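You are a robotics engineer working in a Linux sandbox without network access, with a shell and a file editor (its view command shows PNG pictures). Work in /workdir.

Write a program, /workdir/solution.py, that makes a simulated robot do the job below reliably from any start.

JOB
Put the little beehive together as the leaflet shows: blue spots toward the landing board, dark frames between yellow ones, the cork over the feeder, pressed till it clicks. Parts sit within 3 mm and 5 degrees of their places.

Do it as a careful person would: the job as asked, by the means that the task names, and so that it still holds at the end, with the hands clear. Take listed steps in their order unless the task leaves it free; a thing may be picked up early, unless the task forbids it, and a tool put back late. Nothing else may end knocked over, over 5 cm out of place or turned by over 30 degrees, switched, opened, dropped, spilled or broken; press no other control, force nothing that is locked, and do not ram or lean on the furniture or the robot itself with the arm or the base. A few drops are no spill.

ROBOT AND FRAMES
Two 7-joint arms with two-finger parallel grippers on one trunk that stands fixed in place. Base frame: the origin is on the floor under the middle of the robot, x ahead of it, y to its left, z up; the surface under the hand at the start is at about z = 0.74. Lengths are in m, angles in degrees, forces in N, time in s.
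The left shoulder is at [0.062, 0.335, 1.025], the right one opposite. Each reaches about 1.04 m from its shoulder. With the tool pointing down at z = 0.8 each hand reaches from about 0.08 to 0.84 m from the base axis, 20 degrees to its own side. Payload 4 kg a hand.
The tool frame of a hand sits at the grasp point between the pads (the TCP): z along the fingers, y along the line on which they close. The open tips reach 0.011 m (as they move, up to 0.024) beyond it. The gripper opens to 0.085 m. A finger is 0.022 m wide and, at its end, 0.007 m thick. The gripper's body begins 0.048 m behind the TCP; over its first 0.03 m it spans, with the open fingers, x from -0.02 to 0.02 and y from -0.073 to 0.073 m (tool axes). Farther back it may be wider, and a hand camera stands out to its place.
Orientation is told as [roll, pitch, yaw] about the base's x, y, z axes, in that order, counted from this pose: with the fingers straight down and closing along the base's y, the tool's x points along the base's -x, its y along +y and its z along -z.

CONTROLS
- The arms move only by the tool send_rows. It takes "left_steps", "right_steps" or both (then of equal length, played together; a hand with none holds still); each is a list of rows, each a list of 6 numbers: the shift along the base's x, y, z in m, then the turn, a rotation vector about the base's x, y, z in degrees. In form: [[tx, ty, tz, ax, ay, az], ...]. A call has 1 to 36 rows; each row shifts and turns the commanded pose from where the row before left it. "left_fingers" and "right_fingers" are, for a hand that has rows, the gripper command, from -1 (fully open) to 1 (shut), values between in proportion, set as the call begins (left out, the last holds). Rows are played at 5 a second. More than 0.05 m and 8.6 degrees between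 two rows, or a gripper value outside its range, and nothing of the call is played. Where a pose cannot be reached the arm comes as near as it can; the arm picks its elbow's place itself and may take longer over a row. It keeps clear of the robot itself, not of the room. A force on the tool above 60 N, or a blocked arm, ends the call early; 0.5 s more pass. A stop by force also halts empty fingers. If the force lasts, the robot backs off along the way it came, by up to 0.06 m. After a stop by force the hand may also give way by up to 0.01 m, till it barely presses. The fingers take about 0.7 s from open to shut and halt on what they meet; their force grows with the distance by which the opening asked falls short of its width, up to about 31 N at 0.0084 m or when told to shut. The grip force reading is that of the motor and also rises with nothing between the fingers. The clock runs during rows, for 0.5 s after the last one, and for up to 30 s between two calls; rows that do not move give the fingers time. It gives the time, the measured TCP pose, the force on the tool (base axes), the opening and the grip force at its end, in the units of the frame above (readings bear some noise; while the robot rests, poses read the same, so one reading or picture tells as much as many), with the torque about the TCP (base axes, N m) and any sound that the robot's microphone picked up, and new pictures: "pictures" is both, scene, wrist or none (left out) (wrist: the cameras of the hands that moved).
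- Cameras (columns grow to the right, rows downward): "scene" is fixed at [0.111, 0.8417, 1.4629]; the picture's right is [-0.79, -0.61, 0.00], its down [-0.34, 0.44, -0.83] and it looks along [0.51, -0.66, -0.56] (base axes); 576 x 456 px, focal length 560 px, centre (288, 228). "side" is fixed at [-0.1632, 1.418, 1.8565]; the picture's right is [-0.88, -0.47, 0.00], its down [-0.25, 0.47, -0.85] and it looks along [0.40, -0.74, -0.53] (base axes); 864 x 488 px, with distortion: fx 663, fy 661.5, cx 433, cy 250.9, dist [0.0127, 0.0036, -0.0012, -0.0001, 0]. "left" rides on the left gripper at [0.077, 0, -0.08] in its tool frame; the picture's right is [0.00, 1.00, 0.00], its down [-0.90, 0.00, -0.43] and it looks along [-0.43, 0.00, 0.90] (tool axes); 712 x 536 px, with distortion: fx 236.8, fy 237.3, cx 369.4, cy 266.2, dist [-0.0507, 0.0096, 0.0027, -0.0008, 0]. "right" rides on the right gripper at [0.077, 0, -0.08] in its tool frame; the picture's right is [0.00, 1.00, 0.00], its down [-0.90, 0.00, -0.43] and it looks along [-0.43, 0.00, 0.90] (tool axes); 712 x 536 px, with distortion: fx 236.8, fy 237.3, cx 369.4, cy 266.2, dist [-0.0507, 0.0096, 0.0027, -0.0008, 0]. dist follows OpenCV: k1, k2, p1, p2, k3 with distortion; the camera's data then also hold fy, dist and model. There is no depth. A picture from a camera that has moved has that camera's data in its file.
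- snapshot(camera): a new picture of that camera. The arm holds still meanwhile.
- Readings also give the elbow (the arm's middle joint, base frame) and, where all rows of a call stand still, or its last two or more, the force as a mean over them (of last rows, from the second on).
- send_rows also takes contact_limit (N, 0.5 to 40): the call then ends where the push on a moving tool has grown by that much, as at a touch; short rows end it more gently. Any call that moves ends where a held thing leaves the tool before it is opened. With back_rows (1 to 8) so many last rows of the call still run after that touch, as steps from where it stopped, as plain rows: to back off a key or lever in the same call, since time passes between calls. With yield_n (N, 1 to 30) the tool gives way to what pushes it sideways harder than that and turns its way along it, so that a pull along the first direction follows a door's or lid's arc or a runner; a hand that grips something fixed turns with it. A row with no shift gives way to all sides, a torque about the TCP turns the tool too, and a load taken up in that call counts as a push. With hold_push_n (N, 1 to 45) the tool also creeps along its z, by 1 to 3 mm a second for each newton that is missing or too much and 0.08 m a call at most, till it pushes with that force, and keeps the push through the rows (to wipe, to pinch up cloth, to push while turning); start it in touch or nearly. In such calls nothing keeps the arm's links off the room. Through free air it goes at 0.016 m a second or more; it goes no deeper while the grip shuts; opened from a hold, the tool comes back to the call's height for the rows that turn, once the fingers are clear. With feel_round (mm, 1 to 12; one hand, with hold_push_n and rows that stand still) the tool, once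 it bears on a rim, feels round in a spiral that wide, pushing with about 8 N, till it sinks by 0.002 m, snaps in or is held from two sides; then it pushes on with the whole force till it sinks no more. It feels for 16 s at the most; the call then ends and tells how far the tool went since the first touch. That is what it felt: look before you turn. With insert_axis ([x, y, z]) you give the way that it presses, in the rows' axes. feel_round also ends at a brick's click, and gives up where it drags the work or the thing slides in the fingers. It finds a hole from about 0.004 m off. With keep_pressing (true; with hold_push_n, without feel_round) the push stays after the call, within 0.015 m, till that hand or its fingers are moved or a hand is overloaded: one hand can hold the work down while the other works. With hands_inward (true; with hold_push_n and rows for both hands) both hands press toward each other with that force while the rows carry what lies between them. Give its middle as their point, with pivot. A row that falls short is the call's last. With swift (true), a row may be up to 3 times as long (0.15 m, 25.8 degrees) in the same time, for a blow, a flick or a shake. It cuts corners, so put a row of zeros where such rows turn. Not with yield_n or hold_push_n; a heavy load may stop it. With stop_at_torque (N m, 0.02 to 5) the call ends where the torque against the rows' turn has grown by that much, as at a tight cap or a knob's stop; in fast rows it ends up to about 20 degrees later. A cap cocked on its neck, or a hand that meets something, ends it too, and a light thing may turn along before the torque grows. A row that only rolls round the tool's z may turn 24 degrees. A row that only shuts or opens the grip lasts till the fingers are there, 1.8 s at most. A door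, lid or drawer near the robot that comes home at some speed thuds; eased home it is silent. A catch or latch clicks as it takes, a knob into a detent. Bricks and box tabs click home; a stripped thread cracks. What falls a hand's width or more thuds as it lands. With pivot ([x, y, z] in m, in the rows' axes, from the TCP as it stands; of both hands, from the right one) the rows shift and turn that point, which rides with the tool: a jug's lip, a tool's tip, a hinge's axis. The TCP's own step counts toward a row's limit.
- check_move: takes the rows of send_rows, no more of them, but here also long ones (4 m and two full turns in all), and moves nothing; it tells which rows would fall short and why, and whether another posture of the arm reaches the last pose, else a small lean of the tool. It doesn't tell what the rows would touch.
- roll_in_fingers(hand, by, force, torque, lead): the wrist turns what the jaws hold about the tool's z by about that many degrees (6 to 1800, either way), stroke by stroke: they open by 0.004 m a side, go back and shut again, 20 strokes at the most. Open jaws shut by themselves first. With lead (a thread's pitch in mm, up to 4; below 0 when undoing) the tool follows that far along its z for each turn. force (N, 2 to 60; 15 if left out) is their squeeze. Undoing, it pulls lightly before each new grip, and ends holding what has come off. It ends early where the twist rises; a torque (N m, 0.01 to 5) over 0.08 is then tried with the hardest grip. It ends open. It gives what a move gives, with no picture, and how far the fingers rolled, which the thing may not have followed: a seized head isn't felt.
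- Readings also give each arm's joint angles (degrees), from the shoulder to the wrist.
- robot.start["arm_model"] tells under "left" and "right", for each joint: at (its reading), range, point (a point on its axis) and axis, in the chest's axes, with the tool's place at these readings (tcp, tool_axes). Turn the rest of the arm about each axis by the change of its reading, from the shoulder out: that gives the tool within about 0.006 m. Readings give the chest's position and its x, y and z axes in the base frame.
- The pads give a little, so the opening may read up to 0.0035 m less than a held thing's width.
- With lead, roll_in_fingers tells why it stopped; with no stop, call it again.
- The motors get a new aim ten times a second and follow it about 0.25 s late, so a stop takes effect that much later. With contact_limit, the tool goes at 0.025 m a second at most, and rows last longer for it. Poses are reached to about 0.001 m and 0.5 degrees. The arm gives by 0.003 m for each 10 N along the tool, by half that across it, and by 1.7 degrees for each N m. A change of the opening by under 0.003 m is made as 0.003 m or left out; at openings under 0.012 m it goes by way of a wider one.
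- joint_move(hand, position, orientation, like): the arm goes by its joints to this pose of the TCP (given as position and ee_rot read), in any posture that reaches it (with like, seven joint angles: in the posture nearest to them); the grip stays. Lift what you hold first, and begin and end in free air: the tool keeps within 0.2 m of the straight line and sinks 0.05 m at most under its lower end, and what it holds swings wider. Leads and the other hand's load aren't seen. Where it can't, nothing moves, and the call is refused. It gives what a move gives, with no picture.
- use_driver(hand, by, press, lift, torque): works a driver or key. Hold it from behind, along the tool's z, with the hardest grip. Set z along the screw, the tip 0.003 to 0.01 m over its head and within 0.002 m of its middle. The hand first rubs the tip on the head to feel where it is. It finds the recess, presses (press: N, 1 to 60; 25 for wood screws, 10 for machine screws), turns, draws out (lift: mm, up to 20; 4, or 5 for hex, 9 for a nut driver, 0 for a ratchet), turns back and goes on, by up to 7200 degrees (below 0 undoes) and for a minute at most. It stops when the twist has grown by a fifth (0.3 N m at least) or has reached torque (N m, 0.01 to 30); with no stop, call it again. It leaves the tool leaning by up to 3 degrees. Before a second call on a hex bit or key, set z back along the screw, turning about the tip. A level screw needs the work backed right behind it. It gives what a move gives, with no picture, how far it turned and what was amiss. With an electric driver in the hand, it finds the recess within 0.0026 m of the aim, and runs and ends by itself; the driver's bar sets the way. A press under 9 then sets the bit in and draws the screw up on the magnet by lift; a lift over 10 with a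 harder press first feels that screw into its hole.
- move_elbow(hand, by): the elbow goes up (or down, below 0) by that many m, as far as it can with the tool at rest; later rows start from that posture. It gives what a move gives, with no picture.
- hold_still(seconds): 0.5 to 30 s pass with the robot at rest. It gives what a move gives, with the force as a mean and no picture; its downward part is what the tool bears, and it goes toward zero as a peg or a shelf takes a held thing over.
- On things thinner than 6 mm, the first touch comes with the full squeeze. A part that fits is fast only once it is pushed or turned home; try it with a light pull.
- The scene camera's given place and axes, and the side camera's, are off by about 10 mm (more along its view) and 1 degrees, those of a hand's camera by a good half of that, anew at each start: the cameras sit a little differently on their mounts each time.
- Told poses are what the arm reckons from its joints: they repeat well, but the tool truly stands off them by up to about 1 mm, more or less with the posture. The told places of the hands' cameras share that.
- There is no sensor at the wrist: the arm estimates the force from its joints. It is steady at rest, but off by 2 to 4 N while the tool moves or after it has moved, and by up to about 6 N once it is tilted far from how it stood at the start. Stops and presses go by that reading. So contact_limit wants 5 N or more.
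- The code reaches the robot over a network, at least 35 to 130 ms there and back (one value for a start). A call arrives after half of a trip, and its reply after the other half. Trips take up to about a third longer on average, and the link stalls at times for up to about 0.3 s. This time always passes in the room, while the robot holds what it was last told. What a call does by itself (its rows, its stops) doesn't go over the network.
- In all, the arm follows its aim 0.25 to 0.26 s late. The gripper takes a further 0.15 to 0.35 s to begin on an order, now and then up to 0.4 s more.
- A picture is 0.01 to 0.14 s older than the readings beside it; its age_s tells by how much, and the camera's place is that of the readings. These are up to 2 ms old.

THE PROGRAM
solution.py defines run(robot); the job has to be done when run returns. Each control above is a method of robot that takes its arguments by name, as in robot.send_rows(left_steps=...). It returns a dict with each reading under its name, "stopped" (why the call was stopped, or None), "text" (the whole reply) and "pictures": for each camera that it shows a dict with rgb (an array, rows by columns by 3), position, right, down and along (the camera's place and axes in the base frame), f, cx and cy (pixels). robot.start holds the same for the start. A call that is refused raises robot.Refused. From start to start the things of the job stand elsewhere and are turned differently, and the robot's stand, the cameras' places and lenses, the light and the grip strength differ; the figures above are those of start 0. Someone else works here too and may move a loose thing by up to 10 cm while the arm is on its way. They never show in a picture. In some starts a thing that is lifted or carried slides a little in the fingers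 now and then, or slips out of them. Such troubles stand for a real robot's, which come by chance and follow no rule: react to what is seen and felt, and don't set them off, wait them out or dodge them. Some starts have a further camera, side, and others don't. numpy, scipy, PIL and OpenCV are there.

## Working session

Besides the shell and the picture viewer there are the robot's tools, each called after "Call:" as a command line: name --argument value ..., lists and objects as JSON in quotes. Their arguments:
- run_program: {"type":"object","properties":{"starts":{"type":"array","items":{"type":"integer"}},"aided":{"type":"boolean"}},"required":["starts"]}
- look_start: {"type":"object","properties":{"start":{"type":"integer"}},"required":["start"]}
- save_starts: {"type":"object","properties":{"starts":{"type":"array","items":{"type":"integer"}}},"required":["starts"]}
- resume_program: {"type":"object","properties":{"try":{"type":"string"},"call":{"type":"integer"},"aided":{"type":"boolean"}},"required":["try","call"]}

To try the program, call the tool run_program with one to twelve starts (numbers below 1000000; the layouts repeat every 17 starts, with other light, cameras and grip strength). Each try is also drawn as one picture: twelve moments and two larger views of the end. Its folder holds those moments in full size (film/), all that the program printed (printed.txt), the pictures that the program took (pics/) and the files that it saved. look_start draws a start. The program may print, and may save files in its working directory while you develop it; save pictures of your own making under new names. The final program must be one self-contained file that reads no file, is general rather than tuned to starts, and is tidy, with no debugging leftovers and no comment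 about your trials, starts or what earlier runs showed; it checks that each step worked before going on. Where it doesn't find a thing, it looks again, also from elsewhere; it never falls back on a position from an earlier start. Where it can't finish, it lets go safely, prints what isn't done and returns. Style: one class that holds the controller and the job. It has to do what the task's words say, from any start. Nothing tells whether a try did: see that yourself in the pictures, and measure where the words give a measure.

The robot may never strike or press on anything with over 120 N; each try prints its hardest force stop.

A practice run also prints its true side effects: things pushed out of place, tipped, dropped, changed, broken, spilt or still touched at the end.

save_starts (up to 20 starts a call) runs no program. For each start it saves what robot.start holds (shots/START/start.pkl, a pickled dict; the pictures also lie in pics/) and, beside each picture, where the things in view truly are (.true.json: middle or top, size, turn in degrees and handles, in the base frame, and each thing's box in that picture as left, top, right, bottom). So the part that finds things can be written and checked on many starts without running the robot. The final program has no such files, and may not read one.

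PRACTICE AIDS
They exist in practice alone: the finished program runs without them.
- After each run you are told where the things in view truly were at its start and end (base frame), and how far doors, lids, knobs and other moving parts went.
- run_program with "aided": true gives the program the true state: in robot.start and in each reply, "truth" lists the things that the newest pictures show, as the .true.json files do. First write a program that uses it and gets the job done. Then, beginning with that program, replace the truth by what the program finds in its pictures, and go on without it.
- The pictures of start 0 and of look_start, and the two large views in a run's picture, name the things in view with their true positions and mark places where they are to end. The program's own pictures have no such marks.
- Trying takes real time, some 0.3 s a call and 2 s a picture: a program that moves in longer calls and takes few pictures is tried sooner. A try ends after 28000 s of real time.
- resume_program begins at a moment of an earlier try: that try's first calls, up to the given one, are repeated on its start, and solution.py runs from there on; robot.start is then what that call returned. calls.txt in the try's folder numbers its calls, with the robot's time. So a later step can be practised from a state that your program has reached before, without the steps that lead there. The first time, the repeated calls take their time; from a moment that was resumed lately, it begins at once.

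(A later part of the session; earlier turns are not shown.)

```bash
cd /workdir; cat src/a_head.py
```

```text
"""Put the little beehive together with two arms and their hand cameras.

The parts are known as sets of blocks and edges. They are found by colour and
measured by their edges, on the table and in the fingers. Poses are 4 x 4
matrices. A hand's frame has its origin at the TCP and, with the fingers
pointing down, the axes of the base.
"""
from functools import cache
from itertools import product
from types import SimpleNamespace as Record

import cv2
import numpy as np
from scipy.ndimage import binary_fill_holes, distance_transform_edt
from scipy.optimize import least_squares
from scipy.spatial import KDTree
from scipy.spatial.transform import Rotation

MM = 0.001
TABLE_HEIGHT = 0.74
HANDS = ('left', 'right')
SHOULDERS = {'left': np.array([0.06, 0.335, 1.025]), 'right': np.array([0.06, -0.335, 1.025])}
UPPER_ARM, FOREARM, WRIST_TO_TCP = 0.4208, 0.3144, 0.3095
FULL_OPENING = 0.085
EASY_JOINTS = np.array([(-60, -20, -1, 42, -50, 35, -100), (65, 80, 1, 125, 50, 95, 100)])
JOINT_LIMITS = np.array([(-90, -45, -2, 20, -100, 15, -155), (80, 100, 2, 142, 100, 113, 155)])
STILL = [0.0] * 6
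MAP_CORNER, MAP_CELL, MAP_SIZE = np.array([0.1, -0.8]), 0.002, (500, 850)
NEAR_ROWS = 225

# Middle and tolerance of log(red / green), log(blue / green) and log(brightness),
# all counted from the colour of the table top.
COLOURS = {
    'table': ((0.00, 0.00, -0.15), (0.05, 0.07, 0.60)),
    'wood': ((0.26, -0.13, -0.15), (0.09, 0.09, 0.35)),
    'cream': ((0.19, -0.28, 0.12), (0.07, 0.15, 0.25)),
    'yellow': ((0.28, -0.60, -0.05), (0.10, 0.35, 0.35)),
    'brown': ((0.29, -0.02, -0.65), (0.15, 0.17, 0.60)),
    'green': ((-0.60, -0.28, -0.70), (0.42, 0.25, 1.40)),
    'metal': ((0.07, 0.13, 0.05), (0.06, 0.07, 0.55)),
    'mesh': ((0.03, 0.17, -0.58), (0.07, 0.07, 0.35)),
    'black': ((0.20, -0.10, -2.20), (0.60, 0.60, 1.20)),
}


def pose_of(x=0.0, y=0.0, z=0.0, roll=0.0, pitch=0.0, yaw=0.0):
    pose = np.eye(4)
    pose[:3, :3] = Rotation.from_euler('xyz', [roll, pitch, yaw], degrees=True).as_matrix()
    pose[:3, 3] = x, y, z
    return pose


def numbers_of(pose):
    """x, y, z, roll, pitch and yaw: the reverse of pose_of."""
    return np.r_[pose[:3, 3], Rotation.from_matrix(pose[:3, :3]).as_euler('xyz', degrees=True)]


def nudge(step):
    """The pose for a shift and a rotation vector in radians."""
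    pose = pose_of(*step[:3])
    pose[:3, :3] = Rotation.from_rotvec(step[3:]).as_matrix()
    return pose


def step_of(pose):
    """The reverse of nudge."""
    return np.r_[pose[:3, 3], Rotation.from_matrix(pose[:3, :3]).as_rotvec()]


def nudged(pose, pivot, step):
    """The pose after a step that is told in the frame of the pivot."""
    return pivot @ nudge(step) @ inverse(pivot) @ pose


def yaw_of(pose):
    return np.degrees(np.arctan2(pose[1, 0], pose[0, 0]))


def level(pose, height):
    return pose_of(pose[0, 3], pose[1, 3], height, yaw=yaw_of(pose))


def wrapped(degrees):
    return (degrees + 180) % 360 - 180


def shifted(pose, offset):
    moved = pose.copy()
    moved[:3, 3] += offset
    return moved


def raised(pose, height):
    return shifted(pose, [0, 0, height])


def backed(pose, distance):
    """A hand's pose, drawn back along its fingers."""
    return pose @ pose_of(z=distance)


def tilt(pose):
    return np.degrees(np.arccos(np.clip(pose[2, 2], -1, 1)))


def inverse(pose):
    return np.linalg.inv(pose)


def carry(pose, points):
    """Points of a frame, told in the frame that its pose is given in."""
    return points @ pose[:3, :3].T + pose[:3, 3]


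def apart(one, other):
    """Distance in m and angle in degrees between two poses."""
    turn = Rotation.from_matrix(one[:3, :3].T @ other[:3, :3]).magnitude()
    return np.linalg.norm(one[:3, 3] - other[:3, 3]), np.degrees(turn)


def grid(*axes):
    return np.stack(np.meshgrid(*axes, indexing='ij'), -1).reshape(-1, len(axes))


def inside(points, boxes, margin=0.0):
    """For each point and each box (low and high end on each axis): is it within?"""
    points = points[:, None]
    return ((points > boxes[..., 0] - margin) & (points < boxes[..., 1] + margin)).all(-1)


def hidden(points, eye, boxes):
    """Which points have one of the boxes between them and the eye?"""
    way = eye - points
    way = np.where(abs(way) < 1e-9, 1e-9, way)[:, None]
    low = (boxes[..., 0] + 0.4 * MM - points[:, None]) / way
    high = (boxes[..., 1] - 0.4 * MM - points[:, None]) / way
    enter, leave = np.minimum(low, high).max(-1), np.maximum(low, high).min(-1)
    return ((leave > np.maximum(enter, 0)) & (enter < 1)).any(1)


def shell(boxes, spacing):
    """Points all over the faces of the boxes."""
    found = []
    for box in boxes:
        points = grid(*(np.linspace(low, high, int((high - low) / spacing) + 2) for low, high in box))
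        found.append(points[~inside(points, box[None], -1e-6)[:, 0]])
    return np.concatenate(found)


def outline(x0, x1, y0, y1, z):
    return [(x0, y0, z), (x1, y0, z), (x1, y1, z), (x0, y1, z), (x0, y0, z)]


def skirt(x, y0, y1, z0, z1):
    """The lower and the upright edges of a block."""
    return [outline(-x, x, y0, y1, z0)] + [[(side * x, y, z0), (side * x, y, z1)] for side in (-1, 1) for y in (y0, y1)]


def circle(x, radius, z, count=24):
    return [(x + radius * np.cos(a), radius * np.sin(a), z) for a in np.linspace(0, 2 * np.pi, count + 1)]


def walls(outer_x, outer_y, inner_x, inner_y, z0, z1, colour):
    return [(-outer_x, outer_x, -outer_y, -inner_y, z0, z1, colour),
            (-outer_x, outer_x, inner_y, outer_y, z0, z1, colour),
            (-outer_x, -inner_x, -inner_y, inner_y, z0, z1, colour),
            (inner_x, outer_x, -inner_y, inner_y, z0, z1, colour)]


def traced(lines):
    """Points along chains of corners, and the direction at each."""
    points, tangents = [], []
    for line in lines:
        for start, end in zip(np.array(line) * MM, np.array(line[1:]) * MM):
            length = np.linalg.norm(end - start)
            count = max(1, 20 // len(line), int(length / (3.5 * MM)))
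            points.append(start + np.outer(np.arange(count) + 0.5, end - start) / count)
            tangents += [(end - start) / length] * count
    tangents = np.array(tangents)
    return Record(points=np.concatenate(points), tangents=tangents, lengthwise=abs(tangents[:, 0]) > 0.7)


def shape(blocks, lines, low_lines=(), holds=(), turns=(0,), pattern=()):
    """A part's model from measures in mm.

    blocks: x0, x1, y0, y1, z0, z1 and the colour from above.
    lines: chains of corners along the sharp edges that show from above.
    low_lines: its other edges.
    holds: x, y, height of the finger tips, yaw, width, opening and cost.
    turns: the yaws that leave it looking the same.
    pattern: lines on its faces that help to find it, but are too much alike to measure it by.
    """
    boxes = np.array([block[:6] for block in blocks], float).reshape(-1, 3, 2) * MM
    spots, colours, weights = [], [], []
    for box, block in zip(boxes, blocks):
        if block[6] is None:
            continue
        counts = np.clip((box[:2, 1] - box[:2, 0]) / (7 * MM), 1, 12).astype(int)
        sides = [low + (high - low) * (np.arange(n) + 0.5) / n for (low, high), n in zip(box, counts)]
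        top = grid(*sides, [box[2, 1]])
        top = top[~hidden(top, np.array([0, 0, 100.0]), boxes)]
        spots.append(top)
        colours += [block[6]] * len(top)
        weights += [1 / np.sqrt(len(top))] * len(top) if len(top) else []
    (x0, y0), (x1, y1) = boxes[:, :2, 0].min(0) - 5 * MM, boxes[:, :2, 1].max(0) + 5 * MM
    rim = grid(np.linspace(x0, x1, 9), np.linspace(y0, y1, 9), [spots[0][0, 2]])
    rim = rim[np.isin(rim[:, 0], (x0, x1)) | np.isin(rim[:, 1], (y0, y1))]
    traces = [[*lines, *low_lines]] + ([[*lines, *low_lines, *pattern]] if pattern else [])
    return Record(boxes=boxes, rim=rim, edges=traced(lines), all_edges=traced([*lines, *low_lines]),
                  spots=np.concatenate(spots), colours=np.array(colours), weights=np.array(weights) / sum(weights),
                  shell=shell(boxes, 12 * MM), middle=(boxes[..., 0].min(0) + boxes[..., 1].max(0)) / 2,
                  traces=[traced(trace).points for trace in traces], holds=holds, turns=turns)


def insert(half, colour, tab_colour, lower, openings=(), marks=(), pattern=()):
    """A thing that hangs by the ends of its top bar; z counts from the bar's underside."""
    thick, wide, depth = lower
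    ends = [[(-x, side * y, z), (x, side * y, z)]
            for x, y, z in ((2, 57, 8), (2, 15.9, 22), (2.5, 16.3, 8.5)) for side in (-1, 1)]
    return shape([(-half, half, -57, 57, 0, 8.5, colour), (-4, 4, -16, 16, 8.5, 22, tab_colour),
                  (-thick, thick, -wide, wide, -depth, 0, None)],
                 [outline(-half, half, -57, 57, 8.5), outline(-3.9, 3.9, -15.7, 15.7, 22), *ends, *openings],
                 [*skirt(half, -57, 57, 0, 8.5), *skirt(3.9, -16, 16, 8.5, 22),
                  *skirt(thick, -wide, wide, -depth, 0), *marks],
                 [(0, 0, 10, 90, 8, 26, 0), (0, 0, 10, 90, 8, 16, 2)], (0, 180), pattern)


COMB = [[(x, -40, 0), (x, -40, -62), (x, 40, -62), (x, 40, 0)] for x in (-9, 9)]
SLOTS = [[(x, -46, z), (x, 46, z)] for x in (-2, 0, 2) for z in np.linspace(-6.9, -58.2, 8)]
SHAPES = {
    'floor': shape(
        [(-111, 111, -70, 70, 14, 27, 'wood'), (-92, 92, -51, 51, 27, 32, 'wood'),
         (-75, 75, -38, 38, 30, 32.5, 'mesh'), (-148, -111, -45, 45, 21, 27, 'cream'),
         (-111, -78, -70, 70, 0, 15, None), (78, 111, -70, 70, 0, 15, None), (-78, 78, 58, 70, 0, 15, None)],
        [outline(-111, 111, -70, 70, 27), outline(-74.8, 74.8, -37.8, 37.8, 32.5),
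         [(-111, -45, 27), (-148, -45, 27), (-148, 45, 27), (-111, 45, 27)]],
        holds=[(-5, 0, 33.5, yaw, 30, 30, 0) for yaw in (0, 90)]),
    'slide': shape(
        [(-75, 75, -70, 56, 0, 6.5, 'metal'), (-82, 82, -78, -70, 0, 18, 'wood'),
         (-7, 7, -104, -78, 0, 23.5, 'brown')],
        [[(-75, -64, 6.5), (-75, 48, 6.5)], [(75, -64, 6.5), (75, 48, 6.5)], [(-66, 56, 6.5), (66, 56, 6.5)],
         outline(-81.8, 81.8, -77.9, -70.2, 17.8), outline(-6.5, 6.5, -103.5, -78.5, 23.5)],
        skirt(81.8, -77.9, -70.2, 0, 17.8),
        [(0, -92.5, 4, 90, 14, 36, 0)]),
    'body': shape(
        walls(105, 64, 93, 58, 0, 103, 'cream')
        + [(-93, 93, -58, -52, 0, 74, None), (-93, 93, 52, 58, 0, 74, None)],
        [outline(-104.9, 104.9, -63.9, 63.9, 103), outline(-93.1, 93.1, -58.1, 58.1, 103)],
        skirt(105, -64, 64, 0, 103),
        [(0, y, 85, 0, 6, 30, 0) for y in (-61, 61)] + [(x, 0, 74, 90, 12, 36, 1) for x in (-99, 99)]),
    'rack': shape(
        [(-136, 136, y, y + 12, 64, 76, 'wood') for y in (-64, 52)]
        + [(x, x + 12, -64, 64, 0, 76, 'wood') for x in (-148, 136)]
        + [(x, x + 18, -30, 30, 0, 4, None) for x in (-136, 118)],
        [outline(-147.8, 147.8, -63.9, 63.9, 76), outline(-136.1, 136.1, -52.2, 52.2, 76)], turns=(0, 180)),
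    'feeder': insert(16, 'green', 'green', (15, 49.5, 66), [outline(-13, 13, y, y + 27.6, 8.5) for y in (18, -45.6)]),
    'excluder': insert(5, 'metal', 'metal', (2, 50.5, 66), pattern=SLOTS),
    'honey frame': insert(10, 'yellow', 'wood', (9.5, 46, 68), marks=COMB),
    'brood frame': insert(10, 'brown', 'wood', (9.5, 46, 68), marks=COMB),
    'cover': shape(
        [(-105, 105, -64, 64, 6, 14, 'wood'), (-92, 92, -57, 57, 0, 6, None),
         (-44, 24, -8, 8, 14, 30, 'brown'), (64, 80, -8, 8, 12, 14.5, 'black')],
        [outline(-105, 105, -64, 64, 14), circle(72, 12, 14), outline(-44, 23.7, -7.5, 7.5, 30)],
        [*skirt(105, -64, 64, 6, 14), outline(-92, 92, -57, 57, 0), circle(72, 12, 0)],
        [(0, 0, 16, 0, 16, 40, 0), (-10, 0, 16, 90, 68, 85, 3)]),
    'cork': shape(
        [(-13.5, 13.5, -7, 7, 8, 23.3, 'wood'), (-7, 7, -13.5, 13.5, 8, 23.3, 'wood'),
         (-10.5, 10.5, -10.5, 10.5, 8, 23.3, None), (-8, 8, -8, 8, 0, 8, None)],
        [circle(0, 14.8, 23.2), circle(0, 14.9, 8.3)],
        [circle(0, 11, 0)],
        [(0, 0, 11, yaw, 30, 50, 0) for yaw in range(0, 180, 30)], tuple(range(0, 360, 30))),
    'roof': shape(
        walls(113.5, 72.5, 105.5, 64.5, 0, 36, None) + [(x, x + 8.5, -64.5, 64.5, 16, 36, None) for x in (-105.5, 97)]
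        + [(-118, 118, -78, 78, 36, 38, None), (-118, 118, -60, 60, 38, 43, 'metal'),
           (-118, 118, -40, 40, 43, 49, 'metal'), (-118, 118, -22, 22, 49, 54.5, None),
           (-116, 116, -9, 9, 54.5, 75, 'brown')],
        [[(-118, -10, 58), (-118, -78.2, 37.6), (118, -78.2, 37.6), (118, -10, 58)],
         [(-118, 10, 58), (-118, 78.2, 37.6), (118, 78.2, 37.6), (118, 10, 58)],
         outline(-115.4, 115.4, -7.6, 7.6, 75)],
        [*skirt(113.5, -72.5, 72.5, 0, 36), outline(-105.5, 105.5, -64.5, 64.5, 0)],
        [(0, 0, 61, 0, 18, 42, 0)], (0, 180)),
}


def tip_depth(gap):
    """How far the finger tips reach beyond the TCP."""
    return 0.024 - 0.013 * ((gap - 0.013) / 0.072) ** 2


def hand_boxes(gap):
    """The gripper at an opening; the last three are the wrist and what it carries."""
    half, tip = gap / 2 / MM, -tip_depth(gap) / MM
    knuckle = 53 + half / 2
    side = [(-11, 11, half, half + 7.5, tip, tip + 14), (-11, 11, half, half + 10, tip + 14, tip + 37),
            (-15, 15, half, half + 22, tip + 27, tip + 50),
            (-20, 20, half, (half + 22 + knuckle) / 2, tip + 40, 50), (-20, 20, 0, knuckle, 40, 80)]
    other_side = [(x0, x1, -y1, -y0, z0, z1) for x0, x1, y0, y1, z0, z1 in side]
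    wrist = [(-38, 54, -40, 40, 70, 130), (-46, 46, -46, 46, 130, 300), (-90, -38, -24, 24, 72, 130)]
    return np.array(side + other_side + wrist, float).reshape(-1, 3, 2) * MM


@cache
def hand_shell(gap):
    return shell(hand_boxes(gap), 9 * MM)


def posture(hand, poses):
    """The arm's joint angles for each pose, with the elbow straight above the line from shoulder to wrist."""
    poses = np.reshape(poses, (-1, 4, 4))
    side = 1 if hand == 'left' else -1
    reach = poses[:, :3, 3] + WRIST_TO_TCP * poses[:, :3, 2] - SHOULDERS[hand]
    heading = np.arctan2(reach[:, 1], reach[:, 0])
    bend = ((reach ** 2).sum(1) - UPPER_ARM ** 2 - FOREARM ** 2) / (2 * UPPER_ARM * FOREARM)
    elbow = np.arccos(np.clip(bend, -1, 1))
    shoulder = (np.arctan2(np.hypot(reach[:, 0], reach[:, 1]), reach[:, 2])
                - np.arctan2(FOREARM * np.sin(elbow), UPPER_ARM + FOREARM * np.cos(elbow)))
    forearm = Rotation.from_euler('ZY', np.c_[heading, shoulder + elbow]).inv().as_matrix()
    wrist = forearm @ poses[:, :3, :3] * [1, -1, -1]
    return np.degrees(np.c_[-side * heading, shoulder, 0 * heading, elbow,
                            side * np.arctan2(wrist[:, 1, 2], wrist[:, 0, 2]), np.arccos(wrist[:, 2, 2]),
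                            side * np.arctan2(wrist[:, 2, 1], -wrist[:, 2, 0])])


def strain(hand, poses):
    """0 for poses that the arm takes with ease, more near its limits and infinite beyond them."""
    joints = posture(hand, poses)
    over = np.maximum((EASY_JOINTS[0] - joints) / (EASY_JOINTS[0] - JOINT_LIMITS[0]),
                      (joints - EASY_JOINTS[1]) / (JOINT_LIMITS[1] - EASY_JOINTS[1])).clip(0)
    return np.where(over.max(1) < 1, 6 * (over ** 2).sum(1), np.inf)


def between(start, end, stride):
    """Poses from one set of six numbers to another, at most a stride apart and easing in and out."""
    change = end - start
    count = int(np.ceil(max(np.linalg.norm(change[:3]) / stride, np.linalg.norm(change[3:]) / (180 * stride))))
    shares = np.r_[(np.arange(count) + 0.5) / max(count, 1), 1] if count > 1 else [1]
    return [pose_of(*(start + share * change)) for share in shares]


def cells(points):
    """Row and column in the map of the table."""
    found = np.round((points[..., :2] - MAP_CORNER) / MAP_CELL).astype(int).clip(0, np.array(MAP_SIZE) - 1)
    return found[..., 0], found[..., 1]


def map_points(height):
    """The middles of the map's cells, row by row."""
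    return grid(*(corner + MAP_CELL * np.arange(size) for corner, size in zip(MAP_CORNER, MAP_SIZE)), [height])


def distances_to(marked):
    """A map of how far it is to the nearest of the marked cells."""
    return cv2.distanceTransform((~marked).astype(np.uint8), cv2.DIST_L2, 5) * MAP_CELL


def project(picture, points):
    """Pixels of points given in the base frame, and which of them are in the picture."""
    local = (points - picture.eye[:3, 3]) @ picture.eye[:3, :3]
    x, y = local[:, :2].T / np.maximum(local[:, 2], MM)
    lens = picture.lens
    k1, k2, p1, p2 = lens['dist'][:4]
    square = np.minimum(x * x + y * y, 6)
    scale = 1 + k1 * square + k2 * square ** 2
    u = lens['f'] * (x * scale + 2 * p1 * x * y + p2 * (square + 2 * x * x)) + lens['cx']
    v = lens['fy'] * (y * scale + p1 * (square + 2 * y * y) + 2 * p2 * x * y) + lens['cy']
    rows, columns = lens['rgb'].shape[:2]
    within = (local[:, 2] > 0.02) & (square < 3.6) & (u > 6) & (u < columns - 7) & (v > 6) & (v < rows - 7)
    return np.c_[u, v], within


def sample(image, pixels):
    pixels = pixels.astype(np.float32)
    return cv2.remap(image, pixels[..., 0], pixels[..., 1], cv2.INTER_LINEAR)
```

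```bash
cd /workdir; cat src/c_move.py src/d_look.py
```

```text
    # Moving

    def hand_pose(self, hand):
        return pose_of(*self.reading[hand + '_position'], *self.reading[hand + '_ee_rot'])

    def gap(self, hand):
        return self.reading[hand + '_finger_gap']

    def send(self, hand, rows, gap=None, aim=None, **options):
        """Play rows that lead to an aim, if it is known. Returns why they were stopped, if they were."""
        if gap is not None:
            options[hand + '_fingers'] = float(np.clip(1 - 2 * gap / FULL_OPENING, -1, 1))
        for first in range(0, len(rows), 36):
            self.reading = self.robot.send_rows(**{hand + '_steps': rows[first:first + 36]}, **options)
            self.heard += str(self.reading.get('heard', ''))
            if self.reading['stopped']:
                break
        # The arm scatters about its aim, so the aim is drawn only part of the way to where the hand is.
        at = self.hand_pose(hand)
        exact = aim is not None and not self.reading['stopped'] and apart(aim, at)[0] < 4 * MM
        self.aims[hand] = aim @ nudge(0.2 * step_of(inverse(aim) @ at)) if exact else at
        if self.load and self.load.hand == hand:
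            self.poses[self.load.name] = at @ self.load.grip
            if self.gap(hand) < self.load.width - 4 * MM or 'held thing left' in (self.reading['stopped'] or ''):
                name, self.load = self.load.name, None
                raise Trouble(f'the {name} left the fingers', name)
        return self.reading['stopped']

    def fingers(self, hand, gap):
        self.send(hand, [STILL] * 3, gap, self.aims[hand])

    def follow(self, hand, poses, gap=None, **options):
        poses = [self.aims[hand], *poses]
        rows = [[*map(float, after[:3, 3] - before[:3, 3]),
                 *map(float, Rotation.from_matrix(after[:3, :3] @ before[:3, :3].T).as_rotvec(degrees=True))]
                for before, after in zip(poses, poses[1:])]
        return self.send(hand, rows + [STILL], gap, poses[-1], **options)

    def line_to(self, hand, goal, stride):
        start, end = numbers_of(self.hand_pose(hand)), numbers_of(goal)
        end[5] = start[5] + wrapped(end[5] - start[5])
        return between(start, end, stride)

    def move(self, hand, goal, stride=0.025):
        """A straight move through free air."""
        stopped = self.follow(hand, self.line_to(hand, goal, stride))
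        if stopped:
            raise Trouble(stopped)

    def feel(self, hand, goal, force=8, stride=2 * MM):
        """A slow, straight move that ends at a touch."""
        for _ in range(4):
            before = self.hand_pose(hand)
            way = (goal - before)[:3, 3]
            shares = np.linspace(1, 0, int(np.linalg.norm(way) / stride) + 2)[1:]
            self.follow(hand, [shifted(goal, -way * share) for share in shares], contact_limit=force)
            if apart(before, self.hand_pose(hand))[0] < 1.5 * MM or apart(goal, self.hand_pose(hand))[0] < 4.5 * MM:
                return

    def part_heights(self, names, margin=0.0):
        """A map of how high these parts stand above the table, each grown sideways by a margin."""
        heights = np.zeros(MAP_SIZE, np.float32)
        growth = np.outer([1, 1, 0], [-margin, margin])
        corners = [carry(self.poses[name], grid(*box + growth)) for name in names for box in shape_of(name).boxes]
        for box in sorted(corners, key=lambda box: box[:, 2].max()):
            hull = cv2.convexHull(np.int32(cells(box)[::-1]).T.copy())
            cv2.fillConvexPoly(heights, hull, box[:, 2].max() - self.table)
        return heights

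    def ground(self, without=(), margin=0.0):
        """A map of the height of all obstacles. Beyond what was seen as table, a steep bank is assumed."""
        bank = distances_to(self.bare_table)
        bank[:NEAR_ROWS] = 0
        heights = self.part_heights([name for name in self.poses if name not in without], margin)
        return self.table + np.maximum(heights, np.minimum(1.8 * bank, 0.28))

    @staticmethod
    def clear(poses, points, ground):
        for pose in poses:
            placed = carry(pose, points)
            if (placed[:, 2] < ground[cells(placed)]).any():
                return False
        return True

    def bulk(self, hand, gap):
        """Points all over a hand and what it holds, in the hand's frame."""
        points = shell(hand_boxes(gap), 12 * MM)
        if self.load and self.load.hand == hand:
            points = np.r_[points, carry(self.load.grip, shape_of(self.load.name).shell)]
        return points

    def route(self, hand, goal, gap):
        """Waypoints to a pose: up, across and down, if need be by way of a place where the wrist turns with ease."""
        start, end = numbers_of(self.hand_pose(hand)), numbers_of(goal)
        ground = self.ground([self.load.name] if self.load else [], BERTH) + BERTH
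        points = self.bulk(hand, max(gap, self.gap(hand)))
        outward = (start[:2] + end[:2]) / 2 - SHOULDERS[hand][:2]
        middle = SHOULDERS[hand][:2] + 0.47 * outward / np.linalg.norm(outward)

        def above(numbers, height):
            while height > numbers[2] and not np.isfinite(strain(hand, pose_of(*numbers[:2], height, *numbers[3:]))[0]):
                height -= 0.01
            return np.r_[numbers[:2], max(height, numbers[2]), numbers[3:]]

        ways = []
        for turn in (end[5] - start[5] + extra for extra in (-360, 0, 360)):
            if abs(turn) < 330:
                last = np.r_[end[:5], start[5] + turn]
                ways.append((abs(turn) / 1000, [start, start, last, last]))
                for height in np.arange(min(start[2], end[2]) + 0.02, 1.14, 0.02):
                    up, down = above(start, height), above(last, height)
                    cost = abs(turn) / 1000 + max(height - start[2], 0) + max(height - end[2], 0) + 0.01
                    ways.append((cost, [start, up, down, last]))
                    ways.append((cost + 0.3, [start, up, np.r_[middle, height, start[3:]],
                                              np.r_[middle, height, last[3:]], down, last]))
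        for _, way in sorted(ways, key=lambda entry: entry[0]):
            across = [pose for one, other in zip(way[1:-2], way[2:-1]) for pose in between(one, other, 0.02)]
            strains = strain(hand, across)
            out_of_reach = np.isinf(strains) & np.logical_or.accumulate(np.isfinite(strains))
            if np.isfinite(strains[-1]) and not out_of_reach.any() and self.clear(across, points, ground):
                return way
        return None

    def travel(self, hand, goal, gap=None):
        """Bring a hand, with what it holds, to a pose over the obstacles."""
        way = self.route(hand, goal, gap or 0)
        if way is None:
            raise Trouble(f'no way for the {hand} hand')
        stride = 0.025 if self.load else 0.042
        legs = [(one, other) for one, other in zip(way, way[1:]) if (one != other).any()]
        stopped = self.follow(hand, [pose for leg in legs for pose in between(*leg, stride)], gap)
        if stopped:
            raise Trouble(stopped)

    def go(self, hand, goal, gap=None):
        """Travel, after the other hand has made way."""
        self.park(HANDS[hand == 'left'])
        self.travel(hand, goal, gap)

    def park(self, hand, afresh=False):
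        """Put a hand out of the way at its own side; afresh, with the arm's posture set anew."""
        side = 1 if hand == 'left' else -1
        home = pose_of(0.36, side * 0.56, 1.1, yaw=180 + side * 37)
        if afresh:
            numbers = numbers_of(home).tolist()
            self.reading = self.robot.joint_move(hand=hand, position=numbers[:3], orientation=numbers[3:],
                                                 like=posture(hand, home)[0].tolist())
            self.aims[hand] = self.hand_pose(hand)
        elif apart(self.hand_pose(hand), home)[0] > 0.02:
            self.travel(hand, home)

    # Keeping track

    def relocate(self, name, pose):
        """Note a part's new pose. The parts of the hive move as one."""
        change = pose @ inverse(self.poses[name])
        for other in self.hive if name in self.hive else [name]:
            self.poses[other] = change @ self.poses[other]

    def sight(self, picture, name):
        """A resting part's measurement: where it was, or else where it may have been pushed to."""
        pose = self.poses[name]
        fit = self.measure(picture, name, pose, RESTING)
        if fit.grade < 0.86 and fit.seen > 0.25:
            for other in self.search(picture, name, pose[:3, 3], (0.12, 0.12), SOUGHT)[:1]:
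                explains_more = fit.grade < 0.6 or other.met * other.seen > fit.met * fit.seen
                if explains_more and other.grade > max(0.72, fit.grade + 0.13):
                    fit = other
        fit.pose = nearest_turn(name, level(fit.pose, pose[2, 3]), pose)
        return fit

    def edge_offsets(self, picture, name, pose):
        """How far off a part's edges those of a picture are: infinite where it has none, nan where they are hidden."""
        offsets = np.full(len(shape_of(name).edges.points), np.nan)
        edges = self.edge_matches(picture, name, pose, pose, TAKEN, 3)
        if edges:
            offsets[edges.seen] = np.where(edges.found, edges.errors, np.inf)
        return offsets

    def note_load(self, hand, name, taken):
        """Note a part that was just gripped, and how it looks in the fingers."""
        picture = self.photograph(hand)
        looked = self.measure(picture, name, picture.at @ taken, TAKEN, picture.at).pose
        self.load = Record(name=name, hand=hand, width=self.gap(hand), taken=taken, grip=taken,
                           semblance=inverse(picture.at) @ looked, offsets=self.edge_offsets(picture, name, looked))

    def measure_load(self, picture):
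        """Note how far the held part has slid in the fingers, if it looks otherwise than when it was taken."""
        load, pivot = self.load, level(picture.at, picture.at[2, 3])
        looked = picture.at @ load.semblance
        offsets = self.edge_offsets(picture, load.name, looked)
        known = np.isfinite(load.offsets) & ~np.isnan(offsets)
        changed = (abs(offsets[known] - load.offsets[known]) < 0.6).sum() <= 0.42 * known.sum()
        fit = self.measure(picture, load.name, looked, SWUNG if load.name == 'slide' else SLID, pivot)
        slide = fit.pose @ inverse(looked)
        _, _, rise, _, swing, _ = step_of(inverse(pivot) @ slide @ pivot)
        slid = changed and fit.grade > 0.5 and (rise < -2 * MM or abs(swing) > np.radians(1.5))
        self.poses[load.name] = (slide if slid else np.eye(4)) @ picture.at @ load.taken
        load.grip = inverse(picture.at) @ self.poses[load.name]

    def anchor(self):
        """The part of the hive that shows best."""
        return [name for name in self.hive if name in ('floor', *HIDING_PARTS)][-1]

    def keep_track(self, picture, but=None):
        """Note the parts that a picture shows to have been moved."""
        skipped = {but, self.load and self.load.name, *self.strays, *self.hive}
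        names = [name for name in LOOSE_PARTS if name not in skipped]
        for name in names if but in self.hive else [*names, self.anchor()]:
            fit = self.sight(picture, name)
            if fit.grade > 0.8 and fit.seen > 0.5 and apart(fit.pose, self.poses[name])[0] > 8 * MM:
                self.relocate(name, fit.pose)

    def measure_base(self, pictures, name):
        """Measure a resting part in several pictures. Tells whether it was seen well."""
        fit = self.compare(pictures, name, self.poses[name], RESTING)
        seen_well = fit.grade > 0.7 and fit.seen > 0.3
        if seen_well:
            self.relocate(name, level(fit.pose, self.poses[name][2, 3]))
        return seen_well

    def look(self, hand, name):
        """Take a picture and measure the held thing and the named part in it. Tells whether the part was seen well.

        A shift that is not plain to see is only believed when it is seen a second time.
        """
        picture = self.photograph(hand)
        if self.load:
            self.measure_load(picture)
        self.keep_track(picture, name)
        fit = self.sight(picture, name)
        shift = apart(fit.pose, self.poses[name])[0]
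        if fit.grade < 0.65 or fit.seen < 0.35:
            return fit.grade > 0.85 and fit.seen > 0.2 and shift < 3 * MM
        again = name in self.rumours and apart(fit.pose, self.rumours.pop(name))[0] < 2.5 * MM
        if fit.grade > 0.82 or shift < 2 * MM or again:
            self.relocate(name, fit.pose)
            return True
        self.rumours[name] = fit.pose
        return False

    def would_see(self, hand, at, gap, points):
        """Which points a hand's camera would see from a pose."""
        view = Record(at=at, eye=at @ self.mounts[hand], gap=gap, lens=self.robot.start['pictures'][hand])
        held = {self.load.name: at @ self.load.grip} if self.load else {}
        return self.in_view(view, points, {**self.poses, **held})

    def share_seen(self, hand, name, at, gap):
        """From 0 to 1, how much of a part's lengthwise and crosswise edges a hand would see from a pose."""
        edges = shape_of(name).edges
        seen = self.would_see(hand, at, gap, carry(self.poses[name], edges.points))
        return (seen.mean() + min(seen[edges.lengthwise].mean(), seen[~edges.lengthwise].mean())) / 2

    def vantages(self, hand, names, near, gap):
        """Poses of a hand, turned like the given one, from which some parts are seen well: the best, then others."""
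        ground, bulk = self.ground([self.load.name] if self.load else [], BERTH) + BERTH, self.bulk(hand, gap)
        points = carry(self.poses[names[0]], shape_of(names[0]).edges.points)
        offsets = grid(*[np.linspace(-0.24, 0.24, 11)] * 2, (0, 0.04, 0.08, 0.13, 0.19))
        poses, rated = [shifted(near, offset) for offset in offsets], []
        for at, effort in zip(poses, strain(hand, poses)):
            if np.isfinite(effort) and self.clear([at], bulk, ground):
                shares = np.array([self.share_seen(hand, name, at, gap) for name in names])
                distance = np.linalg.norm(points - (at @ self.mounts[hand])[:3, 3], axis=1).mean()
                worth = (5 * shares + 14 * np.minimum(shares, 0.55)).sum()
                rated.append((distance / 0.12 + apart(at, near)[0] / 0.15 + 0.2 * effort - worth, at))
        chosen = []
        for _, at in sorted(rated, key=lambda entry: entry[0]):
            if all(apart(at, other)[0] > 0.07 for other in chosen):
                chosen.append(at)
        return chosen[:3]

    def observe(self, hand, name, near, gap=None):
        """Measure a part from a pose of the hand if that has a good view, and else from places near it."""
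        def places():
            if self.share_seen(hand, name, near, gap or self.gap(hand)) > 0.5:
                yield near
            yield from self.vantages(hand, [name], near, gap or self.gap(hand))

        for at in places():
            self.go(hand, at, gap)
            if self.look(hand, name):
                return
        raise Trouble(f'the {name} is not where it was', name)
```

```bash
cd /workdir; cat src/e_handle.py src/f_room.py
```

```text
    # Choosing how to handle a part

    def passage(self, name, pose, entry=(0, 0, 0)):
        """A part's poses from a place out into the free air."""
        entry = shifted(pose, pose[:3, :3] @ entry)
        points = carry(entry, shape_of(name).shell)
        rise = (self.ground([name], BERTH)[cells(points)] - points[:, 2]).max() + BERTH
        return np.array([pose, entry, raised(entry, max(rise, 0) + 2 * MM)])

    def escape(self, name):
        """The shift in its own frame that brings a part out from under other things, if there is one."""
        pose, reach = self.poses[name], 0.15 if name == 'slide' else 0.03 if name in SMALL_PARTS else MM
        ground = self.table + self.part_heights(set(self.poses) - {name}, -2 * MM) - 6 * MM
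        for distance, bearing in product(np.arange(0, reach, 3 * MM), np.arange(0, 360, 22.5)):
            direction = (level(pose, 0) @ pose_of(yaw=bearing))[:3, 0]
            if self.clear([shifted(pose, distance * direction)], shape_of(name).shell, ground):
                return list((distance + 6 * MM * (distance > 0)) * direction @ pose[:3, :3])
        return None

    def way_out(self, name):
        return self.passage(name, self.poses[name], self.escape(name) or (0, 0, 0))

    @staticmethod
    def strains(grips, passages):
        """For each passage, hand and grip: the worst strain on the arm."""
        poses = passages[:, :, None] @ np.array([grip.at for grip in grips])
        return np.stack([strain(hand, poses).reshape(poses.shape[:3]).max(1) for hand in HANDS], 1)

    def costs(self, name, grips, passage, taking):
        """For each hand and grip: the cost of taking or leaving a part by a passage; infinite if it can't be done."""
        tight, roomy = self.ground([name], -1.5 * MM), self.ground([name], 5 * MM)
        costs = self.strains(grips, passage[None])[0]
        for k in np.flatnonzero(np.isfinite(costs).any(0)):
            poses = [*passage @ grips[k].at, backed(passage[0] @ grips[k].at, HOVER)]
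            bulk = hand_shell(grips[k].opening if taking else grips[k].width + PLAY)
            costs[:, k] += np.inf if not self.clear(poses, bulk, tight) else 0 if self.clear(poses, bulk, roomy) else 2
        return costs

    def plan(self, name, start, end):
        """The cheapest hand and grip for taking a part from one passage to another."""
        grips, turns = grips_of(name), [pose_of(yaw=turn) for turn in shape_of(name).turns]
        costs = np.array([self.costs(name, grips, end @ turn, False) + apart(start[0], end[0] @ turn)[1] / 200
                          for turn in turns])
        costs = costs + self.costs(name, grips, start, True) + [grip.cost for grip in grips]
        _, hand, grip = np.unravel_index(costs.argmin(), costs.shape)
        return Record(cost=costs.min(), hand=HANDS[hand], grip=grips[grip])

    def rack_vacancies(self, name):
        taken = [pose[:3, 3] for other, pose in self.poses.items() if other != name and other != 'rack']
        return [place for place in self.rack_places if np.linalg.norm(taken - place[:3, 3], axis=1).min() > 0.035]

    def room_for(self, name, reserved=False):
        """A map of how far it is to the other parts, to the table's edge and to ground that is reserved."""
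        return distances_to(~self.bare_table | (self.part_heights(set(self.poses) - {name}) > 0) | reserved)

    def free_places(self, name, margin, reserved=False):
        """Poses on the table at which a part would stand clear of the others."""
        room = self.room_for(name, reserved)
        middles, places = grid(np.arange(0.3, 0.8, 0.02), np.arange(-0.6, 0.75, 0.02)), []
        for yaw in range(0, 360 // len(shape_of(name).turns), 15):
            footprint = carry(pose_of(yaw=yaw), self.footprint(name))[:, :2]
            margins = room[cells(middles[:, None] + footprint)].min(1)
            places += [pose_of(x, y, self.table, yaw=yaw) for x, y in middles[margins > margin]]
        return places

    @staticmethod
    def footprint(name):
        """Points all over the ground that an upright part covers, in its own frame."""
        return np.concatenate([grid(*(np.linspace(low, high, int((high - low) / 0.02) + 2) for low, high in box), [0])
                               for box in shape_of(name).boxes[:, :2]])

    def stopover(self, name, end, reserved=False):
        """The best free place for a part on its way to a passage, with the cost of both moves."""
        start, grips = self.way_out(name), grips_of(name)
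        places = (self.rack_vacancies(name) if name in INSERTS
                  else self.free_places(name, 0.045 if name == 'cork' else 0.025, reserved))
        if not places:
            return Record(cost=np.inf)
        there = self.strains(grips, np.array([[place, raised(place, 0.08)] for place in places]))
        there += [grip.cost for grip in grips]
        ends = self.strains(grips, np.array([end @ pose_of(yaw=turn) for turn in shape_of(name).turns])).min(0)
        ways = np.array([apart(place, start[0])[0] / 0.2 for place in places])
        rough = (there + self.strains(grips, start[None])).min((1, 2)) + (there + ends).min((1, 2)) + ways
        options = []
        for k in np.argsort(rough)[:6]:
            passage = self.passage(name, places[k])
            cost = self.plan(name, start, passage).cost + self.plan(name, passage, end).cost + ways[k]
            options.append(Record(cost=cost, place=places[k]))
        return min(options, key=lambda option: option.cost)

    # Taking and leaving

    def aim_for(self, name, end):
        """Bring the open fingers over a part, for a grip that also serves at the end of its way."""
        for _ in range(3):
            expected = self.poses[name]
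            plan = self.plan(name, self.way_out(name), end)
            if np.isinf(plan.cost):
                raise Trouble(f'there is no grip for the {name}', name)
            hand, grip = plan.hand, plan.grip
            self.observe(hand, name, backed(expected @ grip.at, HOVER), grip.opening)
            hover = backed(self.poses[name] @ grip.at, HOVER)
            if apart(expected, self.poses[name])[0] < 0.012 and apart(self.hand_pose(hand), hover)[0] > 0.012:
                self.go(hand, hover)
                self.look(hand, name)
            if apart(expected, self.poses[name])[0] < 0.012:
                return hand, grip
        raise Trouble(f'the {name} does not stay put', name)

    def reach_for(self, name, hand, grip):
        """Bring the open fingers down onto a part."""
        goal = self.poses[name] @ grip.at
        self.move(hand, backed(goal, HOVER - 0.01), 0.012)
        self.feel(hand, goal)
        if apart(self.hand_pose(hand), goal)[0] > 3 * MM:
            self.move(hand, backed(goal, HOVER))
            raise Trouble(f'the fingers met something at the {name}', name)

    def lift(self, name, hand, grip):
        """Grip a part from where the hand hovers, and draw it out into the free air."""
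        self.reach_for(name, hand, grip)
        self.fingers(hand, 0)
        if abs(self.gap(hand) - grip.width) > 4 * MM or self.gap(hand) < 2 * MM:
            self.fingers(hand, grip.opening)
            self.move(hand, backed(self.hand_pose(hand), HOVER))
            raise Trouble(f'the fingers missed the {name}', name)
        self.note_load(hand, name, inverse(grip.at))
        start, freed, above = self.way_out(name) @ grip.at
        if apart(start, freed)[0] > MM:
            self.move(hand, freed, 0.005)
        self.move(hand, above, 0.012)

    def take(self, name, end):
        self.lift(name, *self.aim_for(name, end))

    def holding_at(self, pose):
        """The hand's pose that puts the held part at a pose."""
        return pose @ inverse(self.load.grip)

    def held_grip(self):
        return Record(at=inverse(self.load.grip), width=round(self.load.width, 3))

    def easiest(self, passage):
        """Of the turns that leave the held part looking the same, the best for a passage."""
        name, hand = self.load.name, self.load.hand

        def cost(turn):
            swing = apart(self.hand_pose(hand), self.holding_at(passage[0] @ turn))[1]
            effort = self.costs(name, [self.held_grip()], passage @ turn, False)[HANDS.index(hand), 0]
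            return min(effort, 99) + swing / 200

        return min((pose_of(yaw=turn) for turn in shape_of(name).turns), key=cost)

    def thread(self, place):
        """Bring the held excluder's lower edge between the rails. It only just fits, so it goes in turned."""
        hand, entry, within = self.load.hand, self.poses['excluder'], raised(place, 52 * MM)
        for aside, turn in product((0, -20 * MM, 20 * MM), (30, -30, 18, -18)):
            turned = within @ pose_of(aside, yaw=turn)
            way = [self.holding_at(pose) for pose in (level(turned, entry[2, 3]), turned)]
            blocked = self.within_parts(carry(turned, shape_of('excluder').shell), 3 * MM, ['excluder'])
            if not blocked.any() and np.isfinite(strain(hand, way)).all():
                self.move(hand, way[0], 0.012)
                self.feel(hand, way[1], 5)
                if apart(self.hand_pose(hand), way[1])[0] > 4 * MM:
                    self.move(hand, way[0], 0.012)
                self.move(hand, self.holding_at(level(place, self.poses['excluder'][2, 3])), 0.01)
                return

    def lower(self, place):
        """Lower the held part, stepping aside where it catches. Returns how far above a place it comes to rest."""
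        name, hand = self.load.name, self.load.hand
        if name == 'excluder':
            self.thread(place)
        enough = (2 if name in HIDING_PARTS else 2.8) * MM
        aim, lowest, trials = place, np.inf, []
        for trials_left in range(len(SIDESTEPS) + 6, -1, -1):
            self.feel(hand, self.holding_at(raised(aim, -3 * MM)), 5, 1.25 * MM)
            high = self.poses[name][2, 3] - place[2, 3]
            if high < lowest - 2 * MM:
                lowest, trials = high, [aim @ sidestep for sidestep in SIDESTEPS] + [aim]
            if high < enough or not trials or not trials_left:
                return high
            aim = trials.pop(0)
            self.move(hand, self.holding_at(raised(aim, high + 2.5 * MM)))

    def has_slid(self):
        return apart(self.load.grip, self.load.taken)[0] > MM

    def regrip(self, rest):
        """Stand the held part at a pose, and grip it anew."""
        load = self.load
        self.move(load.hand, self.holding_at(raised(rest, 8 * MM)), 0.012)
        self.feel(load.hand, self.holding_at(raised(rest, -8 * MM)), 5, 1.5 * MM)
        self.load = None
        self.fingers(load.hand, load.width + PLAY)
        self.move(load.hand, rest @ inverse(load.taken))
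        self.load, load.grip = load, load.taken
        self.fingers(load.hand, 0)
        self.note_load(load.hand, load.name, load.taken)
        self.move(load.hand, self.holding_at(raised(rest, 8 * MM)))

    def release(self, place):
        load, self.load = self.load, None
        self.poses[load.name] = place
        self.fingers(load.hand, load.width + PLAY)
        self.move(load.hand, backed(self.hand_pose(load.hand), HOVER), 0.012)

    def put_down(self, place):
        """Leave the held part at a free place: in the rack, or on the table."""
        name, hand = self.load.name, self.load.hand
        self.go(hand, self.holding_at(self.passage(name, place)[2]))
        self.look(hand, 'rack')
        above = self.holding_at(self.passage(name, place)[2])
        if apart(above, self.hand_pose(hand))[0] > 2 * MM:
            self.move(hand, above, 0.012)
        if any(apart(place, slot)[0] < MM for slot in self.rack_places):
            high = self.lower(place)
        else:
            self.feel(hand, self.holding_at(raised(place, -6 * MM)), 5, 1.5 * MM)
            high = self.poses[name][2, 3] - place[2, 3]
        if high > 16 * MM:
            self.move(hand, above, 0.012)
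            raise Trouble(f'the place for the {name} is not free')
        self.release(place)

    def set_aside(self, name, place):
        self.take(name, self.passage(name, place))
        self.put_down(place @ self.easiest(self.passage(name, place)))

    # Making room

    def best_site(self):
        """Where to build: the floor's pose, the parts that are in the way, and the ground that it takes."""
        floor = self.poses['floor']
        moves = grid(*[np.arange(-8, 9) * 0.015] * 2, (0, -10, 10, -20, 20, -28, 28, -45, 45))
        stays = ~moves.any(1)

        def placed(points, share):
            turns = np.exp(1j * np.radians(yaw_of(floor) + share * moves[:, 2:]))
            flat = (floor[:2, 3] + share * moves[:, :2]) @ [[1], [1j]] + turns * (points[:, :2] @ [1, 1j])
            return np.dstack([flat.real, flat.imag])

        sweep = cells(np.hstack([placed(self.footprint('floor'), share) for share in (0.35, 0.7, 1)]))
        runway = cells(placed(self.footprint('slide') + STEPS[0].entry, 1))
        margins = np.where(stays, 5 * MM, 16 * MM)

        def blocked(taken, by_slide=False):
            distances = distances_to(taken)
            now = distances[cells(carry(floor, self.footprint('floor')))].min()
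            swept = ~stays & (distances[sweep].min(1) < np.minimum(margins, max(now - 3 * MM, MM)))
            return swept if by_slide else swept | (distances[runway].min(1) < margins)

        blockers = {name: blocked(self.part_heights([name]) > 0, name == 'slide') for name in LOOSE_PARTS[1:]}
        ends = placed(np.array([(-0.075, 0), (0.075, 0)]), 1)
        reach = np.min([np.linalg.norm(ends - SHOULDERS[hand][:2], axis=2) for hand in HANDS], axis=0).max(1)
        costs = (2 * ~stays + np.hypot(*moves[:, :2].T) / 0.04 + abs(moves[:, 2]) / 12 + 3 * sum(blockers.values())
                 + (np.maximum(reach - 0.62, 0) / 0.025) ** 2)
        costs[blocked(~self.bare_table | (self.part_heights(['rack']) > 0))] = np.inf
        best = costs.argmin()
        if np.isinf(costs[best]):
            raise Trouble('there is no room for the slide to go in')
        reserved = np.zeros(MAP_SIZE, bool)
        for rows, columns in (sweep, runway):
            reserved[rows[best], columns[best]] = True
        return Record(pose=shifted(floor @ pose_of(yaw=moves[best, 2]), [*moves[best, :2], 0]), stays=stays[best],
                      blockers=[name for name in blockers if blockers[name][best]], reserved=reserved)

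    def drag_floor(self, goal):
        """Press on the floor and draw it to a pose. Small circles on the way let it follow a turn."""
        hand, grip = self.aim_for('floor', self.passage('floor', goal))
        self.reach_for('floor', hand, grip)
        self.feel(hand, raised(self.hand_pose(hand), -5 * MM))
        start = self.poses['floor'] @ grip.at
        way, turn = (goal @ grip.at - start)[:2, 3], wrapped(yaw_of(goal) - yaw_of(self.poses['floor']))
        count = np.arange(33)
        radii = min(abs(turn), 10) * MM * np.minimum(1, np.minimum(count, count[::-1]) / 3)
        path = np.outer(count / 32, way) + radii[:, None] * np.c_[np.cos(count * np.pi / 4), np.sin(count * np.pi / 4)]
        rows = [[x, y, 0, 0, 0, 1.12 * turn / 32] for x, y in np.diff(path, axis=0).tolist()]
        self.send(hand, [STILL] * 3 + rows, hold_push_n=11)
        self.move(hand, raised(self.hand_pose(hand), HOVER), 0.012)
        self.poses['floor'] = goal
        self.observe(hand, 'floor', raised(self.hand_pose(hand), 0.07))

    def make_room(self):
        """Clear the way by which the slide comes in, and bring the floor well within reach."""
        for _ in range(8):
            site = self.best_site()
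            if site.blockers:
                name = site.blockers[0]
                end = site.pose @ inverse(self.poses['floor']) @ self.passage(name, raised(self.poses['floor'], 0.12))
                stopover = self.stopover(name, end, site.reserved)
                if np.isinf(stopover.cost):
                    raise Trouble(f'there is no other place for the {name}')
                self.set_aside(name, stopover.place)
            elif not site.stays:
                self.drag_floor(site.pose)
            else:
                return
```

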